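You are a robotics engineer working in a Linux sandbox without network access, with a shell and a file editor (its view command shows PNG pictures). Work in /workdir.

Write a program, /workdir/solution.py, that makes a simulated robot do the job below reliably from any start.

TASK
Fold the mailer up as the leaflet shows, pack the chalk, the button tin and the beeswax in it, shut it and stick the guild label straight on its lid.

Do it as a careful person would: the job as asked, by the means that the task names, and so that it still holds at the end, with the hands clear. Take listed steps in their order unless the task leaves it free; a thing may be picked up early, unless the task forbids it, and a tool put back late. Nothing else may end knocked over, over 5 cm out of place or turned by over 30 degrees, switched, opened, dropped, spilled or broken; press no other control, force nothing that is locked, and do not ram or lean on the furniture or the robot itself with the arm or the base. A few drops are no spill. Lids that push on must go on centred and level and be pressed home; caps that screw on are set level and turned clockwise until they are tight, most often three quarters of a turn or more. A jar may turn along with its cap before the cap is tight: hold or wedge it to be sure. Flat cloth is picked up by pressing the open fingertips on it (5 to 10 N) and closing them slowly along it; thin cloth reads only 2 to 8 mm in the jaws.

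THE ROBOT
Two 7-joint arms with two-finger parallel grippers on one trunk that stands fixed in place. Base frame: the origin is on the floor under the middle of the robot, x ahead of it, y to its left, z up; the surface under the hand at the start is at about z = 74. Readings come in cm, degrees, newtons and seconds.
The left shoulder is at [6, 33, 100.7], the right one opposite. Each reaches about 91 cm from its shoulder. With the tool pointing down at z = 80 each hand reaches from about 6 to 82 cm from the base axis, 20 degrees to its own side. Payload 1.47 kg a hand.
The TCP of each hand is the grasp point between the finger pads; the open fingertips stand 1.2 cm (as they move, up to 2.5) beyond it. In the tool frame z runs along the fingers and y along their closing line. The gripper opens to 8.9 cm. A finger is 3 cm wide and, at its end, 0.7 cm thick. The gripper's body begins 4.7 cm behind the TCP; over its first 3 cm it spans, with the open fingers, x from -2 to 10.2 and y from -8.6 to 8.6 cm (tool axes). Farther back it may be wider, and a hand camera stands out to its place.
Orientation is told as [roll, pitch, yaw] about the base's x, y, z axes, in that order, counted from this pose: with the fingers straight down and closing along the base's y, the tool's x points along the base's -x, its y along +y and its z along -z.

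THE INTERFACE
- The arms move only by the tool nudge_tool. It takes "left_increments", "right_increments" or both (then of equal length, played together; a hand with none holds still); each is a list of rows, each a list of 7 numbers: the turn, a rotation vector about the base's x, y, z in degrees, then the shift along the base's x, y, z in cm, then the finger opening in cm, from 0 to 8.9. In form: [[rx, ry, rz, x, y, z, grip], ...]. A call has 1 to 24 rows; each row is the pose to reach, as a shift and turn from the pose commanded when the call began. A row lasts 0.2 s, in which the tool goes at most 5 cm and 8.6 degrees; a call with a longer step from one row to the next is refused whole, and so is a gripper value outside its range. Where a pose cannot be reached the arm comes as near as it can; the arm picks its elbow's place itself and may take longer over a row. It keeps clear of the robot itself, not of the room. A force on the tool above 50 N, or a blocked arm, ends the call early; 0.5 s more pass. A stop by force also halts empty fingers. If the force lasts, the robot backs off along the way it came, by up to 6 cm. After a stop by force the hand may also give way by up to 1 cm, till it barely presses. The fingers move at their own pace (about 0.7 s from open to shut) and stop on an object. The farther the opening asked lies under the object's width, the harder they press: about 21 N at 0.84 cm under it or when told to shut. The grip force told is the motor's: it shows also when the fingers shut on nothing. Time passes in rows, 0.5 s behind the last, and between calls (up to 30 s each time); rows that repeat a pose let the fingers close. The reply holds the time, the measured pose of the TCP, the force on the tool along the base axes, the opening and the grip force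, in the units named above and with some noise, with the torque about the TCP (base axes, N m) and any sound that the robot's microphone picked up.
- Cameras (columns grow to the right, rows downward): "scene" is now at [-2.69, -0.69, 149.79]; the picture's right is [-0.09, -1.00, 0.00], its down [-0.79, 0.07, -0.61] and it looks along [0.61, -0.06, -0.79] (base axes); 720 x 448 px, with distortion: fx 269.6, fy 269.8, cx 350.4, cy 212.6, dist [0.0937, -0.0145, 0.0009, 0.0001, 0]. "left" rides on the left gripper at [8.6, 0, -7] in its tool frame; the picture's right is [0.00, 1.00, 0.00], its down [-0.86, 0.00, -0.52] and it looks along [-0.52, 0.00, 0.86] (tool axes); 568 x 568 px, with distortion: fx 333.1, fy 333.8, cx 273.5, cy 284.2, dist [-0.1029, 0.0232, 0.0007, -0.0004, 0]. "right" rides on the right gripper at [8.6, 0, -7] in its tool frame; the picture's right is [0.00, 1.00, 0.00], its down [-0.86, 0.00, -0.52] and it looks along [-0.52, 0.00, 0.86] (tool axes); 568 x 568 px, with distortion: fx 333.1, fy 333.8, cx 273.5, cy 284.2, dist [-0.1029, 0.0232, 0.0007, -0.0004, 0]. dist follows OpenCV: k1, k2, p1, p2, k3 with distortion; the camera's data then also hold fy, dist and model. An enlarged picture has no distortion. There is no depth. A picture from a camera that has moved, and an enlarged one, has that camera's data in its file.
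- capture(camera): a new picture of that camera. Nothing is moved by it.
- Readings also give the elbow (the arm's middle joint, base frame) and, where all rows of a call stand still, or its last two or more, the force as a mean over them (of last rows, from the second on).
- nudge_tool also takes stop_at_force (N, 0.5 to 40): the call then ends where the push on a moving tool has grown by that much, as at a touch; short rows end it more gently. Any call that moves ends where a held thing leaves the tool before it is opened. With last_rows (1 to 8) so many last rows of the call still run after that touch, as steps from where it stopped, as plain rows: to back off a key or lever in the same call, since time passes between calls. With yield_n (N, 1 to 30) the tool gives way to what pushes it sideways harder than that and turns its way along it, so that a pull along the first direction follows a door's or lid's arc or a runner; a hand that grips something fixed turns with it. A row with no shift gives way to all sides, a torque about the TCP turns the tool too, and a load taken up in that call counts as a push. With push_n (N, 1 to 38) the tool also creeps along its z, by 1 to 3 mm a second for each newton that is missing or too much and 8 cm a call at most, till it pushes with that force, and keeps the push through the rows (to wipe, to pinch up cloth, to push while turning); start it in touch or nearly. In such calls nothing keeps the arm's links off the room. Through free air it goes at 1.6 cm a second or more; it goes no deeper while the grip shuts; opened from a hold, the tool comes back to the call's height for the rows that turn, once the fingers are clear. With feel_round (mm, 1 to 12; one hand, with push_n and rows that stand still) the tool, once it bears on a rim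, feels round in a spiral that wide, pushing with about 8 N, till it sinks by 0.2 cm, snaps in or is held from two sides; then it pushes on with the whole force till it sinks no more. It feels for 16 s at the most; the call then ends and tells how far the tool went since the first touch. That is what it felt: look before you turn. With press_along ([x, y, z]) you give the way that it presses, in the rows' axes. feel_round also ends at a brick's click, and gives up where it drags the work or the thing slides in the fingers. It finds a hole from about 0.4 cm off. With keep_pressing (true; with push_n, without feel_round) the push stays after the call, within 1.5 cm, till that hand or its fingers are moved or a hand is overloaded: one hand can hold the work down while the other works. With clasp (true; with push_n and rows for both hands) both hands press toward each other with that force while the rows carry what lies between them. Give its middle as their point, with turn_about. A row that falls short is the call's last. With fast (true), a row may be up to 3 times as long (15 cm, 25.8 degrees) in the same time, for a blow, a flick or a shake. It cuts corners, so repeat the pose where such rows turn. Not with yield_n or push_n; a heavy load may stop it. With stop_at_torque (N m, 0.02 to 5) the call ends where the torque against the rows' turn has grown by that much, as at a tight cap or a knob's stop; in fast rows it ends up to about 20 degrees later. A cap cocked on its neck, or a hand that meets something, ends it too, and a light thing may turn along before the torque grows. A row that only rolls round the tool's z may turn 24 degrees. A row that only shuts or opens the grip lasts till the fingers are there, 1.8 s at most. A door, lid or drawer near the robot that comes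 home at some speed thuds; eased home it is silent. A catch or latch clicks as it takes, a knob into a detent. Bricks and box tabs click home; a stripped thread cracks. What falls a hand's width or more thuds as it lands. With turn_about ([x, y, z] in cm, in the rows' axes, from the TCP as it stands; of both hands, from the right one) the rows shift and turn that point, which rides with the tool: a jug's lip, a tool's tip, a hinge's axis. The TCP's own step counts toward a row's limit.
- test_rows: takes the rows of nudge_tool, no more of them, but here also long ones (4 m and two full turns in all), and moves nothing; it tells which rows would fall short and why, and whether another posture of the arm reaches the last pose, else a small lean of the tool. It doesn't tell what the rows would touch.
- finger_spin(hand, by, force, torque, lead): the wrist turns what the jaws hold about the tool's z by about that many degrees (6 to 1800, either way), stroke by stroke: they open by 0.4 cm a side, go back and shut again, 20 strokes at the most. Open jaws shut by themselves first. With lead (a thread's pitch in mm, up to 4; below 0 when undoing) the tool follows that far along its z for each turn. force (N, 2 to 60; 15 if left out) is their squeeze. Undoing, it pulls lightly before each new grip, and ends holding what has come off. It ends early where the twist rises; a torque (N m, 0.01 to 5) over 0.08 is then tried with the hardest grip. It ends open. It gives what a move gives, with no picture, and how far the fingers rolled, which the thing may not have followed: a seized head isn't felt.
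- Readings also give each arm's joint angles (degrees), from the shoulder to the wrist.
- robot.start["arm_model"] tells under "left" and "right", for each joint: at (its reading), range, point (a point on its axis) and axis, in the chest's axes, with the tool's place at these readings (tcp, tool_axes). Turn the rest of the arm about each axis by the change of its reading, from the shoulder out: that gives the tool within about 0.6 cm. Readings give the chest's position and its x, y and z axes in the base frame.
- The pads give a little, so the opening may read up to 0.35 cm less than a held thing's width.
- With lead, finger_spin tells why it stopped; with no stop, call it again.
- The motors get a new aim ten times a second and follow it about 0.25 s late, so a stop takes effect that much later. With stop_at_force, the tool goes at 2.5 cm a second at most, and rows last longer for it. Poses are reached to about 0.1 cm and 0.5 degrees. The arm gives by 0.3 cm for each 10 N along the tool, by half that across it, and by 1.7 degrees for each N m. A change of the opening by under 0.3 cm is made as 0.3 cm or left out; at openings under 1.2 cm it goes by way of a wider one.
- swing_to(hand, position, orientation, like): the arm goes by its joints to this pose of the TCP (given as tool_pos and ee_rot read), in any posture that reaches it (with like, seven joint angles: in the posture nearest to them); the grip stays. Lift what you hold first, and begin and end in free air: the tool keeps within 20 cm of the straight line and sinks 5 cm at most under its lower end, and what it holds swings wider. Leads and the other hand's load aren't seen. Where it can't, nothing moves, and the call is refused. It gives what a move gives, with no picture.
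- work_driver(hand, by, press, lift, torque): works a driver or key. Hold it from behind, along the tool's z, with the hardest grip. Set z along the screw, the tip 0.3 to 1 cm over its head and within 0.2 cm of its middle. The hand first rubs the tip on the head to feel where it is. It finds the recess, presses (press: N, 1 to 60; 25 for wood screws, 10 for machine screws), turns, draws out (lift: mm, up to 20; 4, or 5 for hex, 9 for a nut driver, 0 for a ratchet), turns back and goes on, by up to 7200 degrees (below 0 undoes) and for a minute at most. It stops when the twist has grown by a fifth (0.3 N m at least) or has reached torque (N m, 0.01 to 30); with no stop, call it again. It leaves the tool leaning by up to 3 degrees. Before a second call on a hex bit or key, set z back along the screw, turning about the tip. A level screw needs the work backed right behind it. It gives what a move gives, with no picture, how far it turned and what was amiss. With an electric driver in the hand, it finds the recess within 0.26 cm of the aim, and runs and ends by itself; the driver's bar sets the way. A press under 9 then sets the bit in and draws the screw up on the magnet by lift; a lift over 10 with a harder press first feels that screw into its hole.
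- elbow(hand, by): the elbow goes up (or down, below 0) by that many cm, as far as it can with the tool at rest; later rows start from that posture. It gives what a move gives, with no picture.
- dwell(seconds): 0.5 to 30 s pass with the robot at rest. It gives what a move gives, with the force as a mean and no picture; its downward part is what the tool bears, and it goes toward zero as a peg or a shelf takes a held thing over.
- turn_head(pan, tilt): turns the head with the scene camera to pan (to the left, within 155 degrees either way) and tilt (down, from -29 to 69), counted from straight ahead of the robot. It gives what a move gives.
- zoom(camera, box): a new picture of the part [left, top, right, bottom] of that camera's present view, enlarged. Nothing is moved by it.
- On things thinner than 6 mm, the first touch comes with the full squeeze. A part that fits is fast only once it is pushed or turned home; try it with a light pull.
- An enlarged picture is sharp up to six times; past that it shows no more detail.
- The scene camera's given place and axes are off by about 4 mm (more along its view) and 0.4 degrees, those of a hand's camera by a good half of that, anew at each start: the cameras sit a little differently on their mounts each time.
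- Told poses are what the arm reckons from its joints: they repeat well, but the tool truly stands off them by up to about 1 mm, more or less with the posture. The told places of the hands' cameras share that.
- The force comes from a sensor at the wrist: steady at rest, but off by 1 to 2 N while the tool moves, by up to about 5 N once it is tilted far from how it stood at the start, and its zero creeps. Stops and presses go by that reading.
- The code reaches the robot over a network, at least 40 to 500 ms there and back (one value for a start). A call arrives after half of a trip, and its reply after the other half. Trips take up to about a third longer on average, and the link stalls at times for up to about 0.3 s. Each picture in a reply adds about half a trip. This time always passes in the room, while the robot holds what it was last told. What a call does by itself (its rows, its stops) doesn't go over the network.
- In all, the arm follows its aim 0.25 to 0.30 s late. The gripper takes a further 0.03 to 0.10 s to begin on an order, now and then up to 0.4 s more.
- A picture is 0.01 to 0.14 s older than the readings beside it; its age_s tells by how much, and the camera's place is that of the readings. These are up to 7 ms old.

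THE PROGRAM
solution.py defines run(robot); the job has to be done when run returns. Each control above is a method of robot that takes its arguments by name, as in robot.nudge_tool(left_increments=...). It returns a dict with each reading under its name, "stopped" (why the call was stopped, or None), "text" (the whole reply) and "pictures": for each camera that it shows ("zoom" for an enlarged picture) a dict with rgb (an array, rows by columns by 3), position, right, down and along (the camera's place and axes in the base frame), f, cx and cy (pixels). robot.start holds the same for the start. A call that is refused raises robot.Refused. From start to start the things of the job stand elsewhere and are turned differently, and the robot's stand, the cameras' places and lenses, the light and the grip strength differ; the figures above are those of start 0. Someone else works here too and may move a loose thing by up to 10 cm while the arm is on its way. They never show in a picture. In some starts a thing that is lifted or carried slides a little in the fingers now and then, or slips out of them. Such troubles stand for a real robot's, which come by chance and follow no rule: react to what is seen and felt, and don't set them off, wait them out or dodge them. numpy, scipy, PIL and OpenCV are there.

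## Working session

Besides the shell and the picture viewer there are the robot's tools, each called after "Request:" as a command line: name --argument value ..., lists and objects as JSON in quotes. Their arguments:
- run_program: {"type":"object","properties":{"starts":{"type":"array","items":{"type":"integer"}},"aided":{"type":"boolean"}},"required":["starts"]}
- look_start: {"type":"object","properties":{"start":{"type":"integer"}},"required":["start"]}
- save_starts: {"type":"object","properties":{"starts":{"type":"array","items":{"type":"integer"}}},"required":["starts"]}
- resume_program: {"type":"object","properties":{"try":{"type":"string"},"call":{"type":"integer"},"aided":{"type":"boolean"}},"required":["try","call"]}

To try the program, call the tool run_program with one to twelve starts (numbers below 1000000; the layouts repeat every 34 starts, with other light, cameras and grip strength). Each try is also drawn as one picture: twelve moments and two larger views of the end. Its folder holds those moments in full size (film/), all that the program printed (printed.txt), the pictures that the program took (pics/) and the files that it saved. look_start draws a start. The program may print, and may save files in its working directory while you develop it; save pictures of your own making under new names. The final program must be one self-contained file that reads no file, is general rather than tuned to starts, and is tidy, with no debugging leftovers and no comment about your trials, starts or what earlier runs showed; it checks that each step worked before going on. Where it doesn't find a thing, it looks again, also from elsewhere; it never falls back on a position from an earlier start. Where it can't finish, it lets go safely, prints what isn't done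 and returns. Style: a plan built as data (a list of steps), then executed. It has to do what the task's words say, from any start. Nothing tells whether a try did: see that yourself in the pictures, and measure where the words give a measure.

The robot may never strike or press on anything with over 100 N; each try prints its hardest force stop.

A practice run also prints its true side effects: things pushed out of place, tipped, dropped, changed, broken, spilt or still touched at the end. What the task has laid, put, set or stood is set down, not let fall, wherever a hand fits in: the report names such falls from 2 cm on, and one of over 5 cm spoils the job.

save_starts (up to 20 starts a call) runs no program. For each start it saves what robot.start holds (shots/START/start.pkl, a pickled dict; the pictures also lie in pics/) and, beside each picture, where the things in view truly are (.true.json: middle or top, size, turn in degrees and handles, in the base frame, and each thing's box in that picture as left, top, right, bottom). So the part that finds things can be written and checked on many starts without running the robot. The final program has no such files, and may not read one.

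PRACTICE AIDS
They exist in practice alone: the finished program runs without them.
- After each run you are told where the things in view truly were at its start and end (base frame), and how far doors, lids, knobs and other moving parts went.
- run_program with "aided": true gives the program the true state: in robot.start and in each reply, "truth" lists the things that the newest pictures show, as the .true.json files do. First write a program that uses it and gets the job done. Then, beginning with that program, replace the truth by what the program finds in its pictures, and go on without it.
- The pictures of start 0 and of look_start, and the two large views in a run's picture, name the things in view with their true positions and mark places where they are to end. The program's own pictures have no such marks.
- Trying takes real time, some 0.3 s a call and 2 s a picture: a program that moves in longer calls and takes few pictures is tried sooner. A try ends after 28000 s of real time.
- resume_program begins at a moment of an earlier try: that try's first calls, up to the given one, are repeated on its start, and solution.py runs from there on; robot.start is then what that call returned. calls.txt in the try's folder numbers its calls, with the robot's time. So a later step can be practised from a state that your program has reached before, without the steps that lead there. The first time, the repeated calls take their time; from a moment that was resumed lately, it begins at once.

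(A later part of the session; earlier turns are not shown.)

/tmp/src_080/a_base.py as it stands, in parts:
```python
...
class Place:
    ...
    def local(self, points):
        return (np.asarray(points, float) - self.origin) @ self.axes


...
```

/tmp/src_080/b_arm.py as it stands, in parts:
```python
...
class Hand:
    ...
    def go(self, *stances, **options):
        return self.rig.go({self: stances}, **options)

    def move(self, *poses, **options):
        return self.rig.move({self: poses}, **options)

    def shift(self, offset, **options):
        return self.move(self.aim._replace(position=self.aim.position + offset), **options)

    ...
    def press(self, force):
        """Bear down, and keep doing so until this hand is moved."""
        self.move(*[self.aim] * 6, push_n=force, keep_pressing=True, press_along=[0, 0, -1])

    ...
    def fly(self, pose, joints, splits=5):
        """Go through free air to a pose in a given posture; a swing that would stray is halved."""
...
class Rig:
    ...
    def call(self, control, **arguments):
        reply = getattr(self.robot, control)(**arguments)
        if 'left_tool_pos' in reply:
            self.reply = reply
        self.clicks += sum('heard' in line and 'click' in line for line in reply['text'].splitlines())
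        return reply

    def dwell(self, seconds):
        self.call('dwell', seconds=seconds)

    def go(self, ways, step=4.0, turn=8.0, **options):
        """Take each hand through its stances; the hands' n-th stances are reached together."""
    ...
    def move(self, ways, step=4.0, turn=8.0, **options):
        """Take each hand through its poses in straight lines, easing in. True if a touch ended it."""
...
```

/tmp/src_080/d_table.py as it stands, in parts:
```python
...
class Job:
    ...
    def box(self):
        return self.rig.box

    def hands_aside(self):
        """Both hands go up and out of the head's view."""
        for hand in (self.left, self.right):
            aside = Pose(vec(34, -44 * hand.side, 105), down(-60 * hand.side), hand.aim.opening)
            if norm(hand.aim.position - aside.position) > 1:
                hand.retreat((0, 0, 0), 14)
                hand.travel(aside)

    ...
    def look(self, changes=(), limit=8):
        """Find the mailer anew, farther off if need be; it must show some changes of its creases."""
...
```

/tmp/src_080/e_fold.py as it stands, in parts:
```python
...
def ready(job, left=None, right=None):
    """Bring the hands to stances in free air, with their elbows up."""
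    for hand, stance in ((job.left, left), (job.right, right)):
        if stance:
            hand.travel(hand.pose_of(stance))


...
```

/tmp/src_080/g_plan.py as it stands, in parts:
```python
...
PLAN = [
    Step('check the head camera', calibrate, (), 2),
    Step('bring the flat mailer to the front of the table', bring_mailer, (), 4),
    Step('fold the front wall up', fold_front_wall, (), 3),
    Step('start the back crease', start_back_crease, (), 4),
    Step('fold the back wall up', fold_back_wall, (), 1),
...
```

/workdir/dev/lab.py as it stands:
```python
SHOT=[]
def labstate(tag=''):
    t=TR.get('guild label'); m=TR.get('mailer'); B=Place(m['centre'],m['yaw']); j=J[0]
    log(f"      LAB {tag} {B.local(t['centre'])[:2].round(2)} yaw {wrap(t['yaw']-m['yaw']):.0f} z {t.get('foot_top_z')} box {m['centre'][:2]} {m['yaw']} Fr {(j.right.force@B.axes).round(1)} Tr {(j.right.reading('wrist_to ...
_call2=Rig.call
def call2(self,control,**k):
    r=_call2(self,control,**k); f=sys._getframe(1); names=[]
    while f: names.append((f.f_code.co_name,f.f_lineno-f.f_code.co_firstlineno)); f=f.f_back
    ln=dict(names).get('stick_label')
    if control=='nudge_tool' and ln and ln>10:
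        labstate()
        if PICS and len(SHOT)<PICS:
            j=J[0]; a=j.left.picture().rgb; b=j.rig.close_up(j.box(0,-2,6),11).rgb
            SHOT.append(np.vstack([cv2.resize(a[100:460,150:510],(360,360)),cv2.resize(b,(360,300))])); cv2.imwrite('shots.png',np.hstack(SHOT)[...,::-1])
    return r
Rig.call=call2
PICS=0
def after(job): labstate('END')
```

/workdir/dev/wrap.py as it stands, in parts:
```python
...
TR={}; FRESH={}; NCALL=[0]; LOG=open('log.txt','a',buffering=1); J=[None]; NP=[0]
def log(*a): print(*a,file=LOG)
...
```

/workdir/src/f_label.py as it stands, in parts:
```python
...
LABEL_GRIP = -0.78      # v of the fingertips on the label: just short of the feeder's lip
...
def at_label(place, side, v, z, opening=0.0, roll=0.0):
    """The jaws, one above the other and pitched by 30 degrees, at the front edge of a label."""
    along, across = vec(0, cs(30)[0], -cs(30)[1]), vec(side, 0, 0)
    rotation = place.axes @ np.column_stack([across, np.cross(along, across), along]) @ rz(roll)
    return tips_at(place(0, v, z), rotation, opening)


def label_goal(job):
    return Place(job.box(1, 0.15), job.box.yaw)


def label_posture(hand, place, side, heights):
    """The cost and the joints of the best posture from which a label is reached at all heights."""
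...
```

```bash
cd /workdir && grep -v "^==" runs/082_start148/log.txt | sed 's/ [a-z]*=-*[0-9]*//g; s/ Tr.*//' | cut -c1-170 | sed -n 10,26p
```

```text
378 t692 nu call2:1  l(16.03,4.04,20.00) F(0,2,-0) w0.00
379 t694 nu call2:1  l(5.02,3.47,14.94) F(1,1,-0) w0.00
  see held label: err [ 0.1  -0.14] 0.5 [81.2, 84.6] box yaw -85.6 label -84.5 [1.22 0.13 0.  ]
381 t696 nu call2:1  r(0.80,-0.25,9.49) F(2,-2,-1) w0.05
      LAB  [0.93 0.44] yaw 0 z [81.2, 84.6] box [47.8, 2.0] -86.0 Fr [ 1.8 -2.2 -1.4]
382 t698 nu call2:1  r(0.73,-0.65,7.15) F(2,-2,-1) w0.05
      LAB  [0.93 0.34] yaw 0 z [80.3, 82.3] box [47.8, 2.0] -86.0 Fr [ 2.2 -2.2 -1.1]
383 t700 nu call2:1  l(-0.87,1.57,7.40) F(-2,-2,0) w0.00
      LAB  [0.93 0.34] yaw 0 z [80.3, 82.3] box [47.8, 2.0] -86.0 Fr [ 2.6 -2.  -0.9]
384 t702 nu call2:1  l(-0.86,1.52,6.48) F(0,-5,14) w0.00
      LAB  [0.93 0.34] yaw 0 z [80.2, 82.3] box [47.8, 2.0] -86.0 Fr [ 2.1 -0.4 -2. ]
385 t704 nu call2:1  r(0.78,-0.45,7.46) F(2,2,-3) w0.80
      LAB  [0.93 0.44] yaw 0 z [80.2, 82.7] box [47.8, 2.0] -86.0 Fr [ 1.7  1.9 -3.3]
386 t705 nu call2:1  r(0.81,-0.54,7.52) F(3,-4,-0) w0.80 >> stopped in row 2 (left hand): the force on the tool passed its limit at 50 N (the readings are from after the 
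      LAB  [0.82 0.24] yaw -1 z [80.2, 82.4] box [47.8, 1.9] -86.0 Fr [ 3.2 -3.5 -0.1]
  !! TROUBLE stopped in row 2 (left hand): the force on the tool passed its limit at 50 N (the readings are from 
387 t706 nu call2:1  l(-0.98,1.58,6.69) F(-2,-1,4) w3.08
```

```bash
cd /workdir && sed -i "s/ Tr {(j.right.reading('wrist_torque')@B.axes).round(2)}/ Fl {(j.left.force@B.axes).round(1)}/" dev/lab.py && cat > dev/x3.py <<'E'
def stick_label(job):
    left, right = job.left, job.right
    job.look()
    goal, side = label_goal(job), job.label_side
    right.fly(at_label(goal, side, -5, 16), label_posture(right, goal, side, (16, 7.2))[1])
    right.move(at_label(goal, side, LABEL_GRIP, 9.5))
    ready(job, left=(16, 4, 20, 40, 5, 90, 0))
    left.go((5, 3.5, 15))
    aim=goal
    #
    #
    right.move(at_label(aim, side, LABEL_GRIP + 0.4, 9.5))
    right.move(at_label(aim, side, LABEL_GRIP + 0.4, 8.1), at_label(aim, side, LABEL_GRIP, 7.2), step=0.4)
    right.load = None
    u, v, _ = job.box.local(aim(0, 1.5))
    left.go((2, v + 2.5, 11, 10, 30), (-u, v + 0.4, 8.2, 0), (-u, v, 6.9))
    left.press(12)
    job.rig.dwell(2); labstate('pressed')
    left.go((-u, v, 7.6))
    right.move(*[at_label(aim, side, LABEL_GRIP, 7.5, 0.8)] * 3)
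    for k in range(8): right.shift(-0.3 * right.aim.rotation[:, 2])
PLAN[17]=PLAN[17]._replace(action=stick_label,tries=1)
def let_go(*a): pass
E
dev/mk dev/lab.py dev/x3.py 'STOP=18' 'RESUME="/workdir/runs/080_start148/state17.pkl"'
cat > dev/lablog <<'E'
#!/bin/bash
cd /workdir; grep -v "^==" $(ls -d runs/* | tail -1)/log.txt | sed 's/ [a-z]*=-*[0-9]*//g; s/ nu call2:1 / /; s/ F([^)]*)//' | awk '/LAB/{printf "%s", $0; next}{printf "\n%s",$0}' | sed 's/  */ /g; s/ box \[/ B[/' | grep "LAB\|TROUB\|held" | cut -c1-190
E
chmod +x dev/lablog
```

```text
built
```

Request:
resume_program --try "runs/080_start148" --call 370 --aided true

```text
start 148: the program ran to its end; ended at 716 s after 26 calls; force stops 0; side effects: swap label is still touched; picture: runs/083_start148/film.png
truly, at the start (base frame, cm): mailer middle [56.9, -1.2, 74.1], turned -97.0 degrees; chalk middle [78.1, 15.3, 74.8], turned 148.0 degrees; mailer inside top [57.3, -1.2, 74.3], turned -97.0 degrees; button tin middle [74.0, 23.1, 74.8], turned 103.0 degrees; beeswax middle [56.1, 33.0, 74.8], turned 159.0 degrees; guild label middle [60.8, -34.6, 81.6], turned -83.0 degrees; mailer left inner wall middle [59.1, 17.8, 74.1], turned to -0.0 degrees (shut 90.0, open 0.0); mailer left front ear middle [50.2, 11.0, 74.1], turned to -0.0 degrees (shut 90.0, open 0.0); mailer left wall top middle [58.8, 14.5, 74.1], turned to -0.0 degrees (shut 90.0, open 0.0); mailer left outer wall middle [58.4, 11.2, 74.1], turned to -0.0 degrees (shut 90.0, open 0.0); mailer left back ear middle [66.2, 9.1, 74.1], turned to 0.0 degrees (shut 90.0, open 0.0); mailer right front ear middle [47.6, -11.4, 74.1], turned to -0.0 degrees (shut 90.0, open 0.0); mailer front wall middle [48.8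, -0.2, 74.1], turned to 0.0 degrees (shut 90.0, open 0.0); mailer right wall top middle [55.1, -16.8, 74.1], turned to -0.0 degrees (shut 90.0, open 0.0); mailer right outer wall middle [55.5, -13.5, 74.1], turned to -0.0 degrees (shut 90.0, open 0.0); mailer right inner wall middle [54.7, -20.1, 74.1], turned to -0.0 degrees (shut 90.0, open 0.0)
truly, at the end (base frame, cm): mailer middle [47.8, 1.9, 74.1], turned -86.0 degrees; guild label middle [45.5, 0.8, 81.9], turned -84.0 degrees; mailer lid middle [47.9, 1.9, 80.0], turned to 91.5 degrees (shut 90.0, open 0.0); mailer back wall middle [52.9, 2.3, 77.2], turned to 91.1 degrees (shut 90.0, open 0.0); mailer front wall middle [42.7, 1.6, 77.2], turned to 89.3 degrees (shut 90.0, open 0.0); mailer tuck flap middle [43.0, 1.6, 77.1], turned to 88.1 degrees (shut 90.0, open 0.0); mailer right wall top middle [48.5, -7.1, 80.2], turned to 91.4 degrees (shut 90.0, open 0.0); mailer right lid wing middle [48.6, -6.3, 77.8], turned to 89.0 degrees (shut 90.0, open 0.0); mailer right inner wall middle [48.4, -6.7, 77.3], turned to 87.9 degrees (shut 90.0, open 0.0); mailer left wall top middle [47.2, 10.9, 80.2], turned to 93.2 degrees (shut 90.0, open 0.0); mailer right outer wall middle [48.5, -7.4, 77.2], turned to 89.5 degrees (shut 90.0, open 0.0); mailer right front ear middle [45.5, -7.3, 77.1], turned to 89.4 degrees (shut 90.0, open 0.0); mailer left lid wing middle [47.4, 10.1, 77.8], turned to 89.5 degrees (shut 90.0, open 0.0); mailer left inner wall middle [47.2, 10.5, 77.2], turned to 86.1 degrees (shut 90.0, open 0.0); mailer left outer wall middle [47.2, 11.3, 77.2], turned to 89.6 degrees (shut 90.0, open 0.0); mailer left front ear middle [44.3, 10.7, 77.1], turned to 89.4 degrees (shut 90.0, open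 0.0)
truly, parts that move: mailer left inner wall turns from 90 (shut) to 0 (open) degrees: -0 at the start, -0 to 86.1 on the way, 86.1 at the end; mailer left front ear turns from 90 (shut) to 0 (open) degrees: -0 at the start, -0 to 89.4 on the way, 89.4 at the end; mailer left wall top turns from 90 (shut) to 0 (open) degrees: -0 at the start, -0 to 93.3 on the way, 93.2 at the end; mailer left outer wall turns from 90 (shut) to 0 (open) degrees: -0 at the start, -0 to 89.6 on the way, 89.6 at the end; mailer left back ear turns from 90 (shut) to 0 (open) degrees: 0 at the start, 0 to 0 on the way, 0 at the end; mailer right front ear turns from 90 (shut) to 0 (open) degrees: -0 at the start, -0 to 89.4 on the way, 89.4 at the end; mailer front wall turns from 90 (shut) to 0 (open) degrees: 0 at the start, 0 to 89.3 on the way, 89.3 at the end; mailer right wall top turns from 90 (shut) to 0 (open) degrees: -0 at the start, -0 to 91.6 on the way, 91.4 at the end
done; call 394
```

```bash
cd /workdir; dev/lablog
```

```text
380 t697 r(0.99,-0.21,9.55) w0.05 LAB [1.13 0.42] yaw 1 z [81.4, 84.7] B[47.8, 2.0] -86.0 Fr [ 2.3 -2.3 -1. ] Fl [-0.6 1.5 0. ]
381 t699 r(0.98,-0.67,7.22) w0.05 LAB [1.02 0.23] yaw 1 z [80.2, 82.4] B[47.8, 2.0] -86.0 Fr [ 1.9 -2.3 -0.5] Fl [-0.9 1.8 0.2]
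382 t701 l(-1.03,1.64,6.91) w0.00 LAB [1.12 0.22] yaw 1 z [80.3, 82.4] B[47.8, 2.0] -86.0 Fr [ 2.4 -2. -0.8] Fl [ 1.7 -1.4 0.4]
383 t703 l(-1.05,1.67,6.45) w0.00 LAB [1.02 0.23] yaw 1 z [80.2, 82.4] B[47.8, 1.9] -86.0 Fr [ 2.9 -0.3 -2.3] Fl [-1.3 -4.7 12.5]
384 t706 dw call2:1 l(-1.06,1.69,6.45) w0.00 r(1.00,-0.61,7.21) F(3,-0,-2) w0.05 LAB pressed [1.02 0.23] yaw 1 z [80.2, 82.4] B[47.8, 1.9] -86.0 Fr [ 3.3 -0.2 -2.3] Fl [-0.2 -4.4 11.3]
385 t707 l(-0.91,1.56,7.00) w0.00 LAB [0.91 0.14] yaw 1 z [80.2, 82.4] B[47.8, 1.9] -86.0 Fr [ 2.1 -2.4 -1.3] Fl [ 1.6 -1.5 0.2]
386 t708 r(0.97,-0.65,7.52) w0.80 LAB [0.91 0.14] yaw 1 z [80.3, 82.5] B[47.8, 1.9] -86.0 Fr [ 2.1 -1.9 -1. ] Fl [ 1.4 -1.5 0.3]
387 t709 r(0.95,-0.95,7.72) w0.80 LAB [ 0.88 -0.26] yaw 1 z [80.3, 82.6] B[47.8, 1.9] -86.0 Fr [ 2.5 -2.1 -1.2] Fl [ 1.7 -1.5 0.2]
388 t710 r(0.99,-1.20,7.82) w0.80 LAB [ 0.96 -0.57] yaw 1 z [80.3, 82.7] B[47.8, 1.9] -86.0 Fr [ 1.9 -2. -1.3] Fl [ 1.5 -1.4 0.3]
389 t711 r(0.99,-1.41,8.00) w0.80 LAB [ 0.95 -0.77] yaw 1 z [80.3, 82.8] B[47.8, 1.9] -86.0 Fr [ 2.3 -2.3 -1.4] Fl [ 1.7 -1.6 0.1]
390 t712 r(0.97,-1.72,8.15) w0.80 LAB [ 0.92 -1.17] yaw 2 z [80.2, 83.0] B[47.8, 1.9] -86.0 Fr [ 2.3 -2. -1.4] Fl [ 1.4 -1.4 0.2]
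391 t713 r(0.97,-1.95,8.27) w0.80 LAB [ 0.91 -1.37] yaw 2 z [80.2, 83.1] B[47.8, 1.9] -86.0 Fr [ 2.2 -2. -1.2] Fl [ 1.4 -1.6 0.6]
392 t714 r(0.97,-2.19,8.44) w0.80 LAB [ 0.99 -1.67] yaw 2 z [80.2, 83.2] B[47.8, 1.9] -86.0 Fr [ 2.5 -1.9 -1. ] Fl [ 1.5 -1.8 0.4]
393 t715 r(0.95,-2.52,8.58) w0.80 LAB [ 0.96 -2.07] yaw 2 z [80.2, 83.4] B[47.8, 1.9] -86.0 Fr [ 2.2 -2. -1.4] Fl [ 1.5 -1.6 0.2]
394 t716 r(0.93,-2.77,8.77) w0.80 LAB [ 0.94 -2.37] yaw 2 z [80.2, 83.7] B[47.8, 1.9] -86.0 Fr [ 2.5 -2. -1.2] Fl [ 1.7 -1.4 0.3] LAB END [ 0.94 -2.37] yaw 2 z [80.2, 83.7] box [47.8, 1.9] -
```

```bash
cd /workdir && python3 - <<'E'
s=open('dev/x3.py').read()
a=s.index("    left.press(12)"); b=s.index("PLAN[17]")
s=s[:a]+'''    left.press(20)
    right.move(*[at_label(aim, side, LABEL_GRIP, 7.3, 0.6)] * 3)
    for k in range(9): right.shift(-0.2 * right.aim.rotation[:, 2])
    right.shift(-2.5 * right.aim.rotation[:, 2], step=0.4)
    right.shift(job.box.axes @ (0, -2, 4))
    right.shift(job.box.axes @ (18, 0, 6))
    left.shift((0,0,2.5)); left.go((2, 0, 9, 0, 0))
'''+s[b:]+'''
def after(job):
    labstate('END'); log('LAB',TR['guild label'])
    l=job.left; ready(job,left=(0,9,14,0,0,90,0)); l.go((0,9,3),(0,-9,3),step=2); job.rig.dwell(3); l.go((0,-9,14)); job.hands_aside()
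    job.rig.call('turn_head',pan=0,tilt=69); r=job.rig.call('zoom',camera='scene',box=[200,150,520,440]); cv2.imwrite('shots.png',r['pictures']['zoom']['rgb'][...,::-1])
    log('LAB',[(t['name'],t['centre'],t.get('yaw'),t.get('foot_top_z')) for t in r['truth'] if t['name'] in('guild label','mailer','mailer lid')])
'''
open('dev/x3.py','w').write(s)
E
dev/mk dev/lab.py dev/x3.py 'RESUME="/workdir/runs/080_start148/state17.pkl"'
```

```text
built
```

Request:
resume_program --try "runs/080_start148" --call 370 --aided true

```text
start 148: the program ran to its end; ended at 785 s after 71 calls; force stops 0; side effects: none; picture: runs/084_start148/film.png
truly, at the start (base frame, cm): mailer middle [56.9, -1.2, 74.1], turned -97.0 degrees; chalk middle [78.1, 15.3, 74.8], turned 148.0 degrees; mailer inside top [57.3, -1.2, 74.3], turned -97.0 degrees; button tin middle [74.0, 23.1, 74.8], turned 103.0 degrees; beeswax middle [56.1, 33.0, 74.8], turned 159.0 degrees; guild label middle [60.8, -34.6, 81.6], turned -83.0 degrees; mailer left inner wall middle [59.1, 17.8, 74.1], turned to -0.0 degrees (shut 90.0, open 0.0); mailer left front ear middle [50.2, 11.0, 74.1], turned to -0.0 degrees (shut 90.0, open 0.0); mailer left wall top middle [58.8, 14.5, 74.1], turned to -0.0 degrees (shut 90.0, open 0.0); mailer left outer wall middle [58.4, 11.2, 74.1], turned to -0.0 degrees (shut 90.0, open 0.0); mailer left back ear middle [66.2, 9.1, 74.1], turned to 0.0 degrees (shut 90.0, open 0.0); mailer right front ear middle [47.6, -11.4, 74.1], turned to -0.0 degrees (shut 90.0, open 0.0); mailer front wall middle [48.8, -0.2, 74.1], turned to 0.0 degrees (shut 90.0, open 0.0); mailer right wall top middle [55.1, -16.8, 74.1], turned to -0.0 degrees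 (shut 90.0, open 0.0); mailer right outer wall middle [55.5, -13.5, 74.1], turned to -0.0 degrees (shut 90.0, open 0.0); mailer right inner wall middle [54.7, -20.1, 74.1], turned to -0.0 degrees (shut 90.0, open 0.0)
truly, at the end (base frame, cm): mailer middle [33.0, -1.0, 6.4], turned -89.0 degrees; label feeder middle [66.0, -34.0, 77.7], turned -83.0 degrees
truly, parts that move: mailer left inner wall turns from 90 (shut) to 0 (open) degrees: -0 at the start, -0 to 86.2 on the way, 86.2 at the end; mailer left front ear turns from 90 (shut) to 0 (open) degrees: -0 at the start, -0 to 89.4 on the way, 89.4 at the end; mailer left wall top turns from 90 (shut) to 0 (open) degrees: -0 at the start, -0 to 93.3 on the way, 93.1 at the end; mailer left outer wall turns from 90 (shut) to 0 (open) degrees: -0 at the start, -0 to 89.6 on the way, 89.6 at the end; mailer left back ear turns from 90 (shut) to 0 (open) degrees: 0 at the start, 0 to 0 on the way, 0 at the end; mailer right front ear turns from 90 (shut) to 0 (open) degrees: -0 at the start, -0 to 89.4 on the way, 89.4 at the end; mailer front wall turns from 90 (shut) to 0 (open) degrees: 0 at the start, 0 to 89.3 on the way, 89.3 at the end; mailer right wall top turns from 90 (shut) to 0 (open) degrees: -0 at the start, -0 to 91.6 on the way, 91.3 at the end
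done; call 431
```

```bash
cd /workdir; dev/lablog | sed 's/B\[[^]]*\] -8[0-9].0//'; grep "^LAB" runs/084*/log.txt | cut -c1-400
```

```text
380 t695 r(1.00,-0.19,9.49) w0.05 LAB [1.13 0.42] yaw 1 z [81.3, 84.6]  Fr [ 2. -2.3 -1. ] Fl [-0.8 1.5 0. ]
381 t697 r(0.98,-0.59,7.21) w0.05 LAB [1.02 0.23] yaw 1 z [80.2, 82.4]  Fr [ 2.1 -2. -0.7] Fl [-0.8 1.7 0.2]
382 t700 l(-0.98,1.66,6.91) w0.00 LAB [1.12 0.22] yaw 1 z [80.2, 82.4]  Fr [ 2.1 -2. -1.1] Fl [ 1.6 -1.7 0.5]
383 t702 l(-1.03,1.68,6.46) w0.00 LAB [1.02 0.23] yaw 1 z [80.2, 82.3]  Fr [ 2.3 -0.2 -2. ] Fl [-4.5 -7.9 20. ]
384 t703 r(1.03,-0.58,7.29) w0.40 LAB [1.03 0.33] yaw 1 z [80.2, 82.5]  Fr [ 2.7 0.6 -2.5] Fl [-3.8 -7.6 19.8]
385 t704 r(1.01,-0.53,7.35) w0.45 LAB [1.03 0.33] yaw 1 z [80.2, 82.6]  Fr [ 1.4 5.1 -5.3] Fl [-3.9 -7.2 19.9]
386 t705 r(1.11,-0.58,7.38) w0.45 LAB [1.03 0.33] yaw 0 z [80.2, 82.7]  Fr [ 2.2 5.8 -6. ] Fl [-1.5 -7.3 19.5]
387 t706 r(1.13,-0.60,7.42) w0.47 LAB [1.03 0.33] yaw 0 z [80.2, 82.7]  Fr [ 1.4 8.2 -7.5] Fl [-1.4 -7.3 19.3]
388 t707 r(1.23,-0.82,7.55) w0.47 LAB [1.01 0.25] yaw 1 z [80.3, 82.8]  Fr [ 2.1 8.3 -7.8] Fl [-0.3 -8.5 19.6]
389 t708 r(1.02,-1.56,7.80) w0.53 LAB [1.01 0.15] yaw 1 z [80.2, 82.5]  Fr [ 2.6 -1.7 -1.3] Fl [ 0.7 -6.8 18.6]
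390 t709 r(0.97,-1.69,7.88) w0.53 LAB [1.01 0.15] yaw 1 z [80.2, 82.5]  Fr [ 2.5 -1.8 -1.5] Fl [ 0.5 -7.2 19. ]
391 t710 r(0.97,-1.85,8.01) w0.53 LAB [1.01 0.15] yaw 1 z [80.2, 82.6]  Fr [ 2.3 -1.9 -1.3] Fl [ 0.2 -6.8 19.9]
392 t711 r(0.95,-1.97,8.13) w0.53 LAB [1.01 0.15] yaw 1 z [80.2, 82.6]  Fr [ 2.3 -1.7 -1.3] Fl [ 0.2 -6.5 19.7]
393 t712 r(0.97,-2.15,8.22) w0.53 LAB [1.01 0.25] yaw 1 z [80.2, 82.6]  Fr [ 2.3 -1.7 -1.4] Fl [ 0.4 -6.6 19.8]
394 t714 r(0.94,-4.34,9.47) w0.53 LAB [1.01 0.25] yaw 1 z [80.2, 82.5]  Fr [ 2.5 -1.8 -1.2] Fl [ 0.4 -6.4 19.5]
395 t715 r(0.95,-6.45,13.46) w0.53 LAB [1.01 0.25] yaw 1 z [80.2, 82.5]  Fr [ 2.4 -1.9 -1.3] Fl [ 0.3 -6.3 19.5]
396 t717 r(18.98,-6.40,19.44) w0.53 LAB [1.01 0.25] yaw 1 z [80.2, 82.5]  Fr [ 2.4 -1.3 -1. ] Fl [ 0.7 -6. 19.8]
397 t718 l(-1.00,1.63,7.80) w0.00 LAB [ 0.99 -0.15] yaw 0 z [80.0, 80.4]  Fr [ 2.2 -2. -1.5] Fl [ 1.5 -1.4 0.2]
398 t720 l(2.04,0.01,9.02) w0.00 LAB [ 0.99 -0.15] yaw 0 z [80.0, 80.4]  Fr [ 2.2 -2.1 -1.4] Fl [0.5 0.1 0.6]
 see held label: err [-0.31 0.01] 0.0 [80.0, 80.3] box yaw -86.2 label -86.0 [ 0.94 -0.37 0. ] LAB END [ 0.99 -0.15] yaw 1 z [80.0, 80.3]  Fr [ 0.5 -0.2 0. ] Fl [ 0.6 -0. 0
437 t783 sw call2:1 l(43.51,-11.22,28.49) w0.00 LAB [('mailer', [33.0, -1.0, 6.4], -89.0, [6.1, 6.6]), ('guild label', [33.2, -1.9, 0.0], -89.0, [0.0, 0.1])]
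LAB {'name': 'guild label', 'centre': [48.1, 0.4, 80.2], 'size': [8.5, 6.0, 0.0], 'yaw': -86.0, 'tilt': 3, 'foot_top_z': [80.0, 80.3]}
LAB [('mailer', [33.0, -1.0, 6.4], -89.0, [6.1, 6.6]), ('guild label', [33.2, -1.9, 0.0], -89.0, [0.0, 0.1])]
```

```bash
cd /workdir && python3 - <<'E'
s=open('dev/x3.py').read()
a=s.index("    left.press(20)"); b=s.index("    right.shift(-2.5")
s=s[:a]+'''    left.press(22)
    right.move(*[at_label(aim, side, LABEL_GRIP+0.25, 7.6, 1.0)] * 3)
    for k,roll in enumerate((4,8,0,-8,0)): right.move(at_label(aim, side, LABEL_GRIP+0.25-0.05*k, 7.6+0.03*k+abs(roll)*.02, 1.0, roll),turn=2)
    for k in range(7): right.shift(-0.2 * right.aim.rotation[:, 2])
'''+s[b:s.index('def after')]
open('dev/x3.py','w').write(s)
E
dev/mk dev/lab.py dev/x3.py STOP=18 'RESUME="/workdir/runs/080_start148/state17.pkl"'
```

```text
built
```

Request:
resume_program --try "runs/080_start148" --call 370 --aided true

```text
start 148: the program ran to its end; ended at 728 s after 33 calls; force stops 0; side effects: none; picture: runs/085_start148/film.png
truly, at the start (base frame, cm): mailer middle [56.9, -1.2, 74.1], turned -97.0 degrees; chalk middle [78.1, 15.3, 74.8], turned 148.0 degrees; mailer inside top [57.3, -1.2, 74.3], turned -97.0 degrees; button tin middle [74.0, 23.1, 74.8], turned 103.0 degrees; beeswax middle [56.1, 33.0, 74.8], turned 159.0 degrees; guild label middle [60.8, -34.6, 81.6], turned -83.0 degrees; mailer left inner wall middle [59.1, 17.8, 74.1], turned to -0.0 degrees (shut 90.0, open 0.0); mailer left front ear middle [50.2, 11.0, 74.1], turned to -0.0 degrees (shut 90.0, open 0.0); mailer left wall top middle [58.8, 14.5, 74.1], turned to -0.0 degrees (shut 90.0, open 0.0); mailer left outer wall middle [58.4,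 11.2, 74.1], turned to -0.0 degrees (shut 90.0, open 0.0); mailer left back ear middle [66.2, 9.1, 74.1], turned to 0.0 degrees (shut 90.0, open 0.0); mailer right front ear middle [47.6, -11.4, 74.1], turned to -0.0 degrees (shut 90.0, open 0.0); mailer front wall middle [48.8, -0.2, 74.1], turned to 0.0 degrees (shut 90.0, open 0.0); mailer right wall top middle [55.1, -16.8, 74.1], turned to -0.0 degrees (shut 90.0, open 0.0); mailer right outer wall middle [55.5, -13.5, 74.1], turned to -0.0 degrees (shut 90.0, open 0.0); mailer right inner wall middle [54.7, -20.1, 74.1], turned to -0.0 degrees (shut 90.0, open 0.0)
truly, at the end (base frame, cm): mailer middle [47.9, 1.8, 74.1], turned -86.0 degrees; guild label middle [47.9, 0.7, 80.2], turned -84.0 degrees; mailer lid middle [48.0, 1.8, 80.0], turned to 91.5 degrees (shut 90.0, open 0.0); mailer left wall top middle [47.3, 10.8, 80.2], turned to 93.2 degrees (shut 90.0, open 0.0); mailer left lid wing middle [47.5, 10.1, 77.8], turned to 89.5 degrees (shut 90.0, open 0.0); mailer tuck flap middle [43.1, 1.5, 77.1], turned to 88.1 degrees (shut 90.0, open 0.0); mailer front wall middle [42.8, 1.5, 77.2], turned to 89.2 degrees (shut 90.0, open 0.0); mailer back wall middle [53.0, 2.2, 77.2], turned to 91.2 degrees (shut 90.0, open 0.0); mailer left inner wall middle [47.3, 10.5, 77.2], turned to 86.1 degrees (shut 90.0, open 0.0); mailer left outer wall middle [47.3, 11.2, 77.2], turned to 89.6 degrees (shut 90.0, open 0.0); mailer left front ear middle [44.4, 10.6, 77.1], turned to 89.4 degrees (shut 90.0, open 0.0); mailer right wall top middle [48.6, -7.2, 80.2], turned to 91.4 degrees (shut 90.0, open 0.0); mailer right lid wing middle [48.7, -6.4, 77.8], turned to 89.0 degrees (shut 90.0, open 0.0); mailer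 right inner wall middle [48.6, -6.8, 77.3], turned to 87.9 degrees (shut 90.0, open 0.0); mailer right outer wall middle [48.6, -7.5, 77.2], turned to 89.5 degrees (shut 90.0, open 0.0); mailer right front ear middle [45.7, -7.4, 77.1], turned to 89.4 degrees (shut 90.0, open 0.0)
truly, parts that move: mailer left inner wall turns from 90 (shut) to 0 (open) degrees: -0 at the start, -0 to 86.1 on the way, 86.1 at the end; mailer left front ear turns from 90 (shut) to 0 (open) degrees: -0 at the start, -0 to 89.4 on the way, 89.4 at the end; mailer left wall top turns from 90 (shut) to 0 (open) degrees: -0 at the start, -0 to 93.3 on the way, 93.2 at the end; mailer left outer wall turns from 90 (shut) to 0 (open) degrees: -0 at the start, -0 to 89.6 on the way, 89.6 at the end; mailer left back ear turns from 90 (shut) to 0 (open) degrees: 0 at the start, 0 to 0 on the way, 0 at the end; mailer right front ear turns from 90 (shut) to 0 (open) degrees: -0 at the start, -0 to 89.4 on the way, 89.4 at the end; mailer front wall turns from 90 (shut) to 0 (open) degrees: 0 at the start, 0 to 89.3 on the way, 89.2 at the end; mailer right wall top turns from 90 (shut) to 0 (open) degrees: -0 at the start, -0 to 91.6 on the way, 91.4 at the end
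done; call 401
```

```bash
cd /workdir; dev/lablog | sed 's/B\[[^]]*\] -8[0-9].0//; s/ t[0-9]* / /' | tail -n +4 | cut -c1-125
```

```text
383 l(-1.00,1.64,6.45) w0.00 LAB [1.03 0.33] yaw 1 z [80.2, 82.3]  Fr [ 2.7 0.4 -2.6] Fl [-5.2 -8.4 21.9]
384 r(1.03,-0.42,7.59) w1.00 LAB [1.03 0.43] yaw 1 z [80.2, 82.7]  Fr [ 2.5 0.3 -2.6] Fl [-4.7 -8.3 21.6]
385 r(0.77,-0.55,7.75) w1.00 LAB [1.03 0.33] yaw 0 z [80.2, 82.7]  Fr [ 1.5 -2.4 -1. ] Fl [-3.6 -6.7 20.1]
386 r(0.97,-0.47,7.80) w1.00 LAB [1.04 0.53] yaw 0 z [80.2, 82.9]  Fr [ 2.5 -2.1 -1.2] Fl [-3.5 -6.7 21. ]
387 r(0.94,-0.49,7.71) w1.00 LAB [1.03 0.33] yaw 0 z [80.2, 82.5]  Fr [ 2.4 -1.9 -1. ] Fl [-3.2 -6.6 20.7]
388 r(0.98,-0.60,7.83) w1.00 LAB [1.03 0.43] yaw 0 z [80.2, 82.8]  Fr [ 2.2 -2.4 -0.9] Fl [-2.8 -6.1 20.4]
389 r(0.95,-0.63,7.74) w1.00 LAB [1.03 0.33] yaw 0 z [80.2, 82.5]  Fr [ 2.2 -2.1 -1.5] Fl [-2.7 -6. 20.6]
390 r(0.93,-0.82,7.89) w1.00 LAB [1.03 0.33] yaw 0 z [80.2, 82.5]  Fr [ 2.4 -2. -1.3] Fl [-3.2 -6.6 22.3]
391 r(0.91,-0.96,7.91) w1.00 LAB [1.13 0.32] yaw 0 z [80.2, 82.4]  Fr [ 2.5 -1.8 -1.2] Fl [-3. -6.5 22.3]
392 r(0.94,-1.13,7.98) w1.00 LAB [1.13 0.32] yaw 0 z [80.2, 82.4]  Fr [ 2.6 -2.2 -1.5] Fl [-3. -6.7 21.9]
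393 r(0.91,-1.31,8.17) w1.00 LAB [1.13 0.32] yaw 0 z [80.2, 82.4]  Fr [ 2.2 -1.8 -0.9] Fl [-2.9 -6.3 21.9]
394 r(0.90,-1.48,8.29) w1.00 LAB [1.13 0.32] yaw 0 z [80.2, 82.4]  Fr [ 2.2 -2. -1.1] Fl [-2.8 -6.2 22. ]
395 r(1.01,-1.67,8.33) w1.00 LAB [1.13 0.32] yaw 0 z [80.2, 82.4]  Fr [ 2.2 -2.3 -1.2] Fl [-2.5 -6.3 21.9]
396 r(0.97,-1.83,8.47) w1.00 LAB [1.13 0.32] yaw 0 z [80.2, 82.4]  Fr [ 2.2 -1.9 -1.1] Fl [-2.5 -5.9 21.8]
397 r(0.98,-3.97,9.69) w1.00 LAB [1.13 0.32] yaw 0 z [80.2, 82.3]  Fr [ 2.2 -2.1 -1.3] Fl [-2.2 -5.8 21.5]
398 r(0.97,-5.96,13.71) w1.00 LAB [1.03 0.33] yaw 0 z [80.2, 82.3]  Fr [ 2.3 -2.3 -0.8] Fl [-2.2 -5.7 21.4]
399 r(18.98,-5.84,19.67) w1.00 LAB [1.02 0.23] yaw 0 z [80.2, 82.3]  Fr [ 2.4 -2.2 -1. ] Fl [-2.1 -5.1 21.4]
400 l(-1.03,1.68,7.74) w0.00 LAB [ 1.1 -0.08] yaw 2 z [80.1, 80.4]  Fr [ 2. -2.1 -1.1] Fl [ 1.7 -1.2 0.7]
401 l(2.06,-0.05,9.01) w0.00 LAB [ 1.1 -0.08] yaw 2 z [80.1, 80.4]  Fr [ 2.4 -1.9 -1. ] Fl [0.8 0.2 1.1] LAB END [ 1.1 -0.08]
```

```bash
cd /workdir && wc -l src/*.py && cat src/f_label.py && cat dev/x3.py
```

```text
  119 src/a_base.py
  322 src/b_arm.py
  297 src/c_pic.py
  489 src/d_table.py
  469 src/e_fold.py
  149 src/f_label.py
   64 src/g_plan.py
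 1909 total
# ---------------------------------------------------------------- the label

LABEL_GRIP = -0.78      # v of the fingertips on the label: just short of the feeder's lip
LIP_TOUCH = -0.3        # v of the slightly open fingertips when the lower one meets that lip


def at_label(place, side, v, z, opening=0.0, roll=0.0):
    """The jaws, one above the other and pitched by 30 degrees, at the front edge of a label."""
    along, across = vec(0, cs(30)[0], -cs(30)[1]), vec(side, 0, 0)
    rotation = place.axes @ np.column_stack([across, np.cross(along, across), along]) @ rz(roll)
    return tips_at(place(0, v, z), rotation, opening)


def label_goal(job):
    return Place(job.box(1, 0.15), job.box.yaw)


def label_posture(hand, place, side, heights):
    """The cost and the joints of the best posture from which a label is reached at all heights."""
    for cost, joints in hand.linkage.postures(at_label(place, side, -5, heights[0])):
        lower = [hand.linkage.solve(at_label(place, side, v, z), joints) for v in (-5, 0) for z in heights]
        if all(other is not None and hand.linkage.margins(other).min() > 2 for other in lower):
            return cost + sum(np.maximum(0, 12 - hand.linkage.margins(other)).sum() for other in lower), joints
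    return np.inf, None


def face_label(job):
    """Bring the right hand in front of the label. Gives the label's place and the camera's side."""
    hand = job.right
    for _ in range(4):
        job.hands_aside()
        place = job.find('label')
        place = job.find('label', job.rig.close_up(place(0, 0, 7.6), 12))
        options = {side: label_posture(hand, place, side, (15, 7.3)) for side in (1, -1)}
        side = min(options, key=lambda s: options[s][0] + label_posture(hand, label_goal(job), s, (16, 7.2))[0])
        if options[side][1] is None:
            raise Failed('the label is out of reach')
        hand.grip(2.5)
        hand.fly(at_label(place, side, -5, 15), options[side][1])
        seen = find_thing(hand.picture(), 'label', around(place, 5))
        if seen and norm(seen.origin - place.origin) < 1.2 and abs(seen.yaw - place.yaw) < 6:
            return Place((seen.origin + place.origin) / 2, place.yaw), side
    raise Failed('the label does not stay in one place')


def feel_lip(hand, place, side):
    """The label's place, set right by touching the feeder's lip beneath it."""
    hand.move(at_label(place, side, -5, 7.4, 2.5), at_label(place, side, -1.6, 7.4, 2.5),
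              at_label(place, side, LIP_TOUCH - 0.8, 7.85, 1.2), step=2)
    unloaded = hand.force
    for v in np.arange(-0.6, 0.7, 0.15):
        hand.move(at_label(place, side, LIP_TOUCH + v, 7.85, 1.2))
        if place.axes[:, 1] @ (unloaded - hand.force) > 2.5:
            return Place(place(0, place.local(hand.tips())[1] - LIP_TOUCH), place.yaw)
    return place


def take_label(job):
    """Pinch the label's free edge, and rock it until it comes off the feeder."""
    hand = job.right
    place, side = face_label(job)
    unloaded = hand.force
    place = feel_lip(hand, place, side)

    def gripping(v=0.0, z=0.0, opening=0.0, roll=0.0):
        return at_label(place, side, LABEL_GRIP + v, 7.46 + z, opening, roll)

    def comes_free(depth, roll):
        hand.move(gripping(depth, roll=roll), turn=2)
        hand.move(gripping(depth), turn=2)
        for back, up in ((0.3, 0.3), (0.45, 0.8), (0.8, 1.5), (1.5, 2.3)):
            hand.move(gripping(depth - back, up), step=0.3)
            if norm(hand.force - unloaded) > 4.5:
                hand.move(gripping(depth), step=0.3)
                return False
        return True

    hand.move(gripping(-0.1, 0.1, 1.2))
    depth = 0
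    for _ in range(5):
        hand.move(gripping(depth, opening=1), *[gripping(depth)] * 4)
        on_lip = hand.width > 0.2
        if not on_lip and any(comes_free(depth, roll) for roll in (8, -8, 14, -14, 17)):
            hand.load, job.label_side = 'label', side
            return hand.move(gripping(-3, 4), gripping(-5, 9), step=2)
        hand.move(*[gripping(depth, opening=2.5)] * 3)
        depth += -0.22 if on_lip else 0.1
    raise Failed('the label does not come off its feeder')


def see_label(picture, place, z, pitch=0):
    """Where a picture shows the label near a place, or None; it is at z, and dips by a pitch, at its grip."""
    size = int(picture.scale(place(0, 0, z)) * 0.6) | 1
    paper = cv2.morphologyEx(picture.mask('label').astype(np.uint8), cv2.MORPH_CLOSE, np.ones((size, size))) > 0
    sheet = flat(SHAPES['label'].outline) - (0, LABEL_GRIP, 0)

    def solids(values):
        return [Place(values[:2], values[2]).world(sheet @ rx(values[3]) + (0, LABEL_GRIP, z))]

    score = paper * 1.0 - ((picture.mask('card') | picture.mask('wood')) & ~paper)
    best = picture.fit(score, solids, (*place.origin[:2], place.yaw, pitch), (0.4, 0.4, 3, pitch / 5))
    shown = paper[picture.silhouette(solids(best)) > 0].mean()
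    return Place(best[:2], best[2]) if shown > 0.4 and norm(best[:2] - place.origin[:2]) < 4 else None


def stick_label(job):
    """Lay the label on the lid, and tack its far edge down with the left hand before letting go."""
    left, right = job.left, job.right
    if not right.load:
        take_label(job)
    job.look()
    goal, side = label_goal(job), job.label_side
    right.fly(at_label(goal, side, -5, 16), label_posture(right, goal, side, (16, 7.2))[1])
    right.move(at_label(goal, side, LABEL_GRIP, 9.5))
    ready(job, left=(16, 4, 20, 40, 5, 90, 0))
    left.go((5, 3.5, 15))
    seen = see_label(left.picture(), goal, 9.5, 30)
    seen = seen or see_label(job.rig.close_up(goal(0, 0, 9), 10), goal, 9.5, 30)
    if seen is None:
        right.lose_load()
    skew = goal.yaw - seen.yaw
    aim = Place(goal.origin + rz(skew) @ (goal.origin - seen.origin), goal.yaw + skew)
    right.move(at_label(aim, side, LABEL_GRIP + 0.4, 9.5))
    right.move(at_label(aim, side, LABEL_GRIP + 0.4, 8.1), at_label(aim, side, LABEL_GRIP, 7.2), step=0.4)
    right.load = None
    u, v, _ = job.box.local(aim(0, 1.4))
    left.go((2, v + 2.5, 11, 10, 35), (-u, v + 0.4, 8.2, 0), (-u, v, 7.4))
    left.go((-u, v, 5.75), step=0.3)
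    right.move(*[at_label(aim, side, LABEL_GRIP, 7.5, 0.8)] * 3)
    right.shift(-4 * right.aim.rotation[:, 2], step=0.4)
    right.shift(job.box.axes @ (0, -2, 4))
    right.shift(job.box.axes @ (18, 0, 6))
    left.go((-u, v, 9), (2, 0, 9, 0, 0))


def rub_label_down(job):
    hand = job.left
    for u, v in itertools.product((1, -1.8, 3.8), (2.15, 0.15, -1.85)):
        hand.go((-u, v, 7.5, 0, 0, 90, 0), (-u, v, 6.5))
        hand.move(*[hand.aim] * 5, push_n=10)
        hand.go((-u, v, 7.5))
    job.hands_aside()
    job.look()
    seen = see_label(job.rig.close_up(job.box(0, 0, 6.4), 10), label_goal(job), 6.4)
    if (seen is None or abs(wrap(seen.yaw - job.box.yaw)) > 5
            or np.any(np.abs(job.box.local(seen.origin)[:2]) > (4, 2))):
        raise Failed('the label is not straight on the lid')


def stick_label(job):
    left, right = job.left, job.right
    job.look()
    goal, side = label_goal(job), job.label_side
    right.fly(at_label(goal, side, -5, 16), label_posture(right, goal, side, (16, 7.2))[1])
    right.move(at_label(goal, side, LABEL_GRIP, 9.5))
    ready(job, left=(16, 4, 20, 40, 5, 90, 0))
    left.go((5, 3.5, 15))
    aim=goal
    #
    #
    right.move(at_label(aim, side, LABEL_GRIP + 0.4, 9.5))
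    right.move(at_label(aim, side, LABEL_GRIP + 0.4, 8.1), at_label(aim, side, LABEL_GRIP, 7.2), step=0.4)
    right.load = None
    u, v, _ = job.box.local(aim(0, 1.5))
    left.go((2, v + 2.5, 11, 10, 30), (-u, v + 0.4, 8.2, 0), (-u, v, 6.9))
    left.press(22)
    right.move(*[at_label(aim, side, LABEL_GRIP+0.25, 7.6, 1.0)] * 3)
    for k,roll in enumerate((4,8,0,-8,0)): right.move(at_label(aim, side, LABEL_GRIP+0.25-0.05*k, 7.6+0.03*k+abs(roll)*.02, 1.0, roll),turn=2)
    for k in range(7): right.shift(-0.2 * right.aim.rotation[:, 2])
    right.shift(-2.5 * right.aim.rotation[:, 2], step=0.4)
    right.shift(job.box.axes @ (0, -2, 4))
    right.shift(job.box.axes @ (18, 0, 6))
    left.shift((0,0,2.5)); left.go((2, 0, 9, 0, 0))
PLAN[17]=PLAN[17]._replace(action=stick_label,tries=1)
def let_go(*a): pass
```

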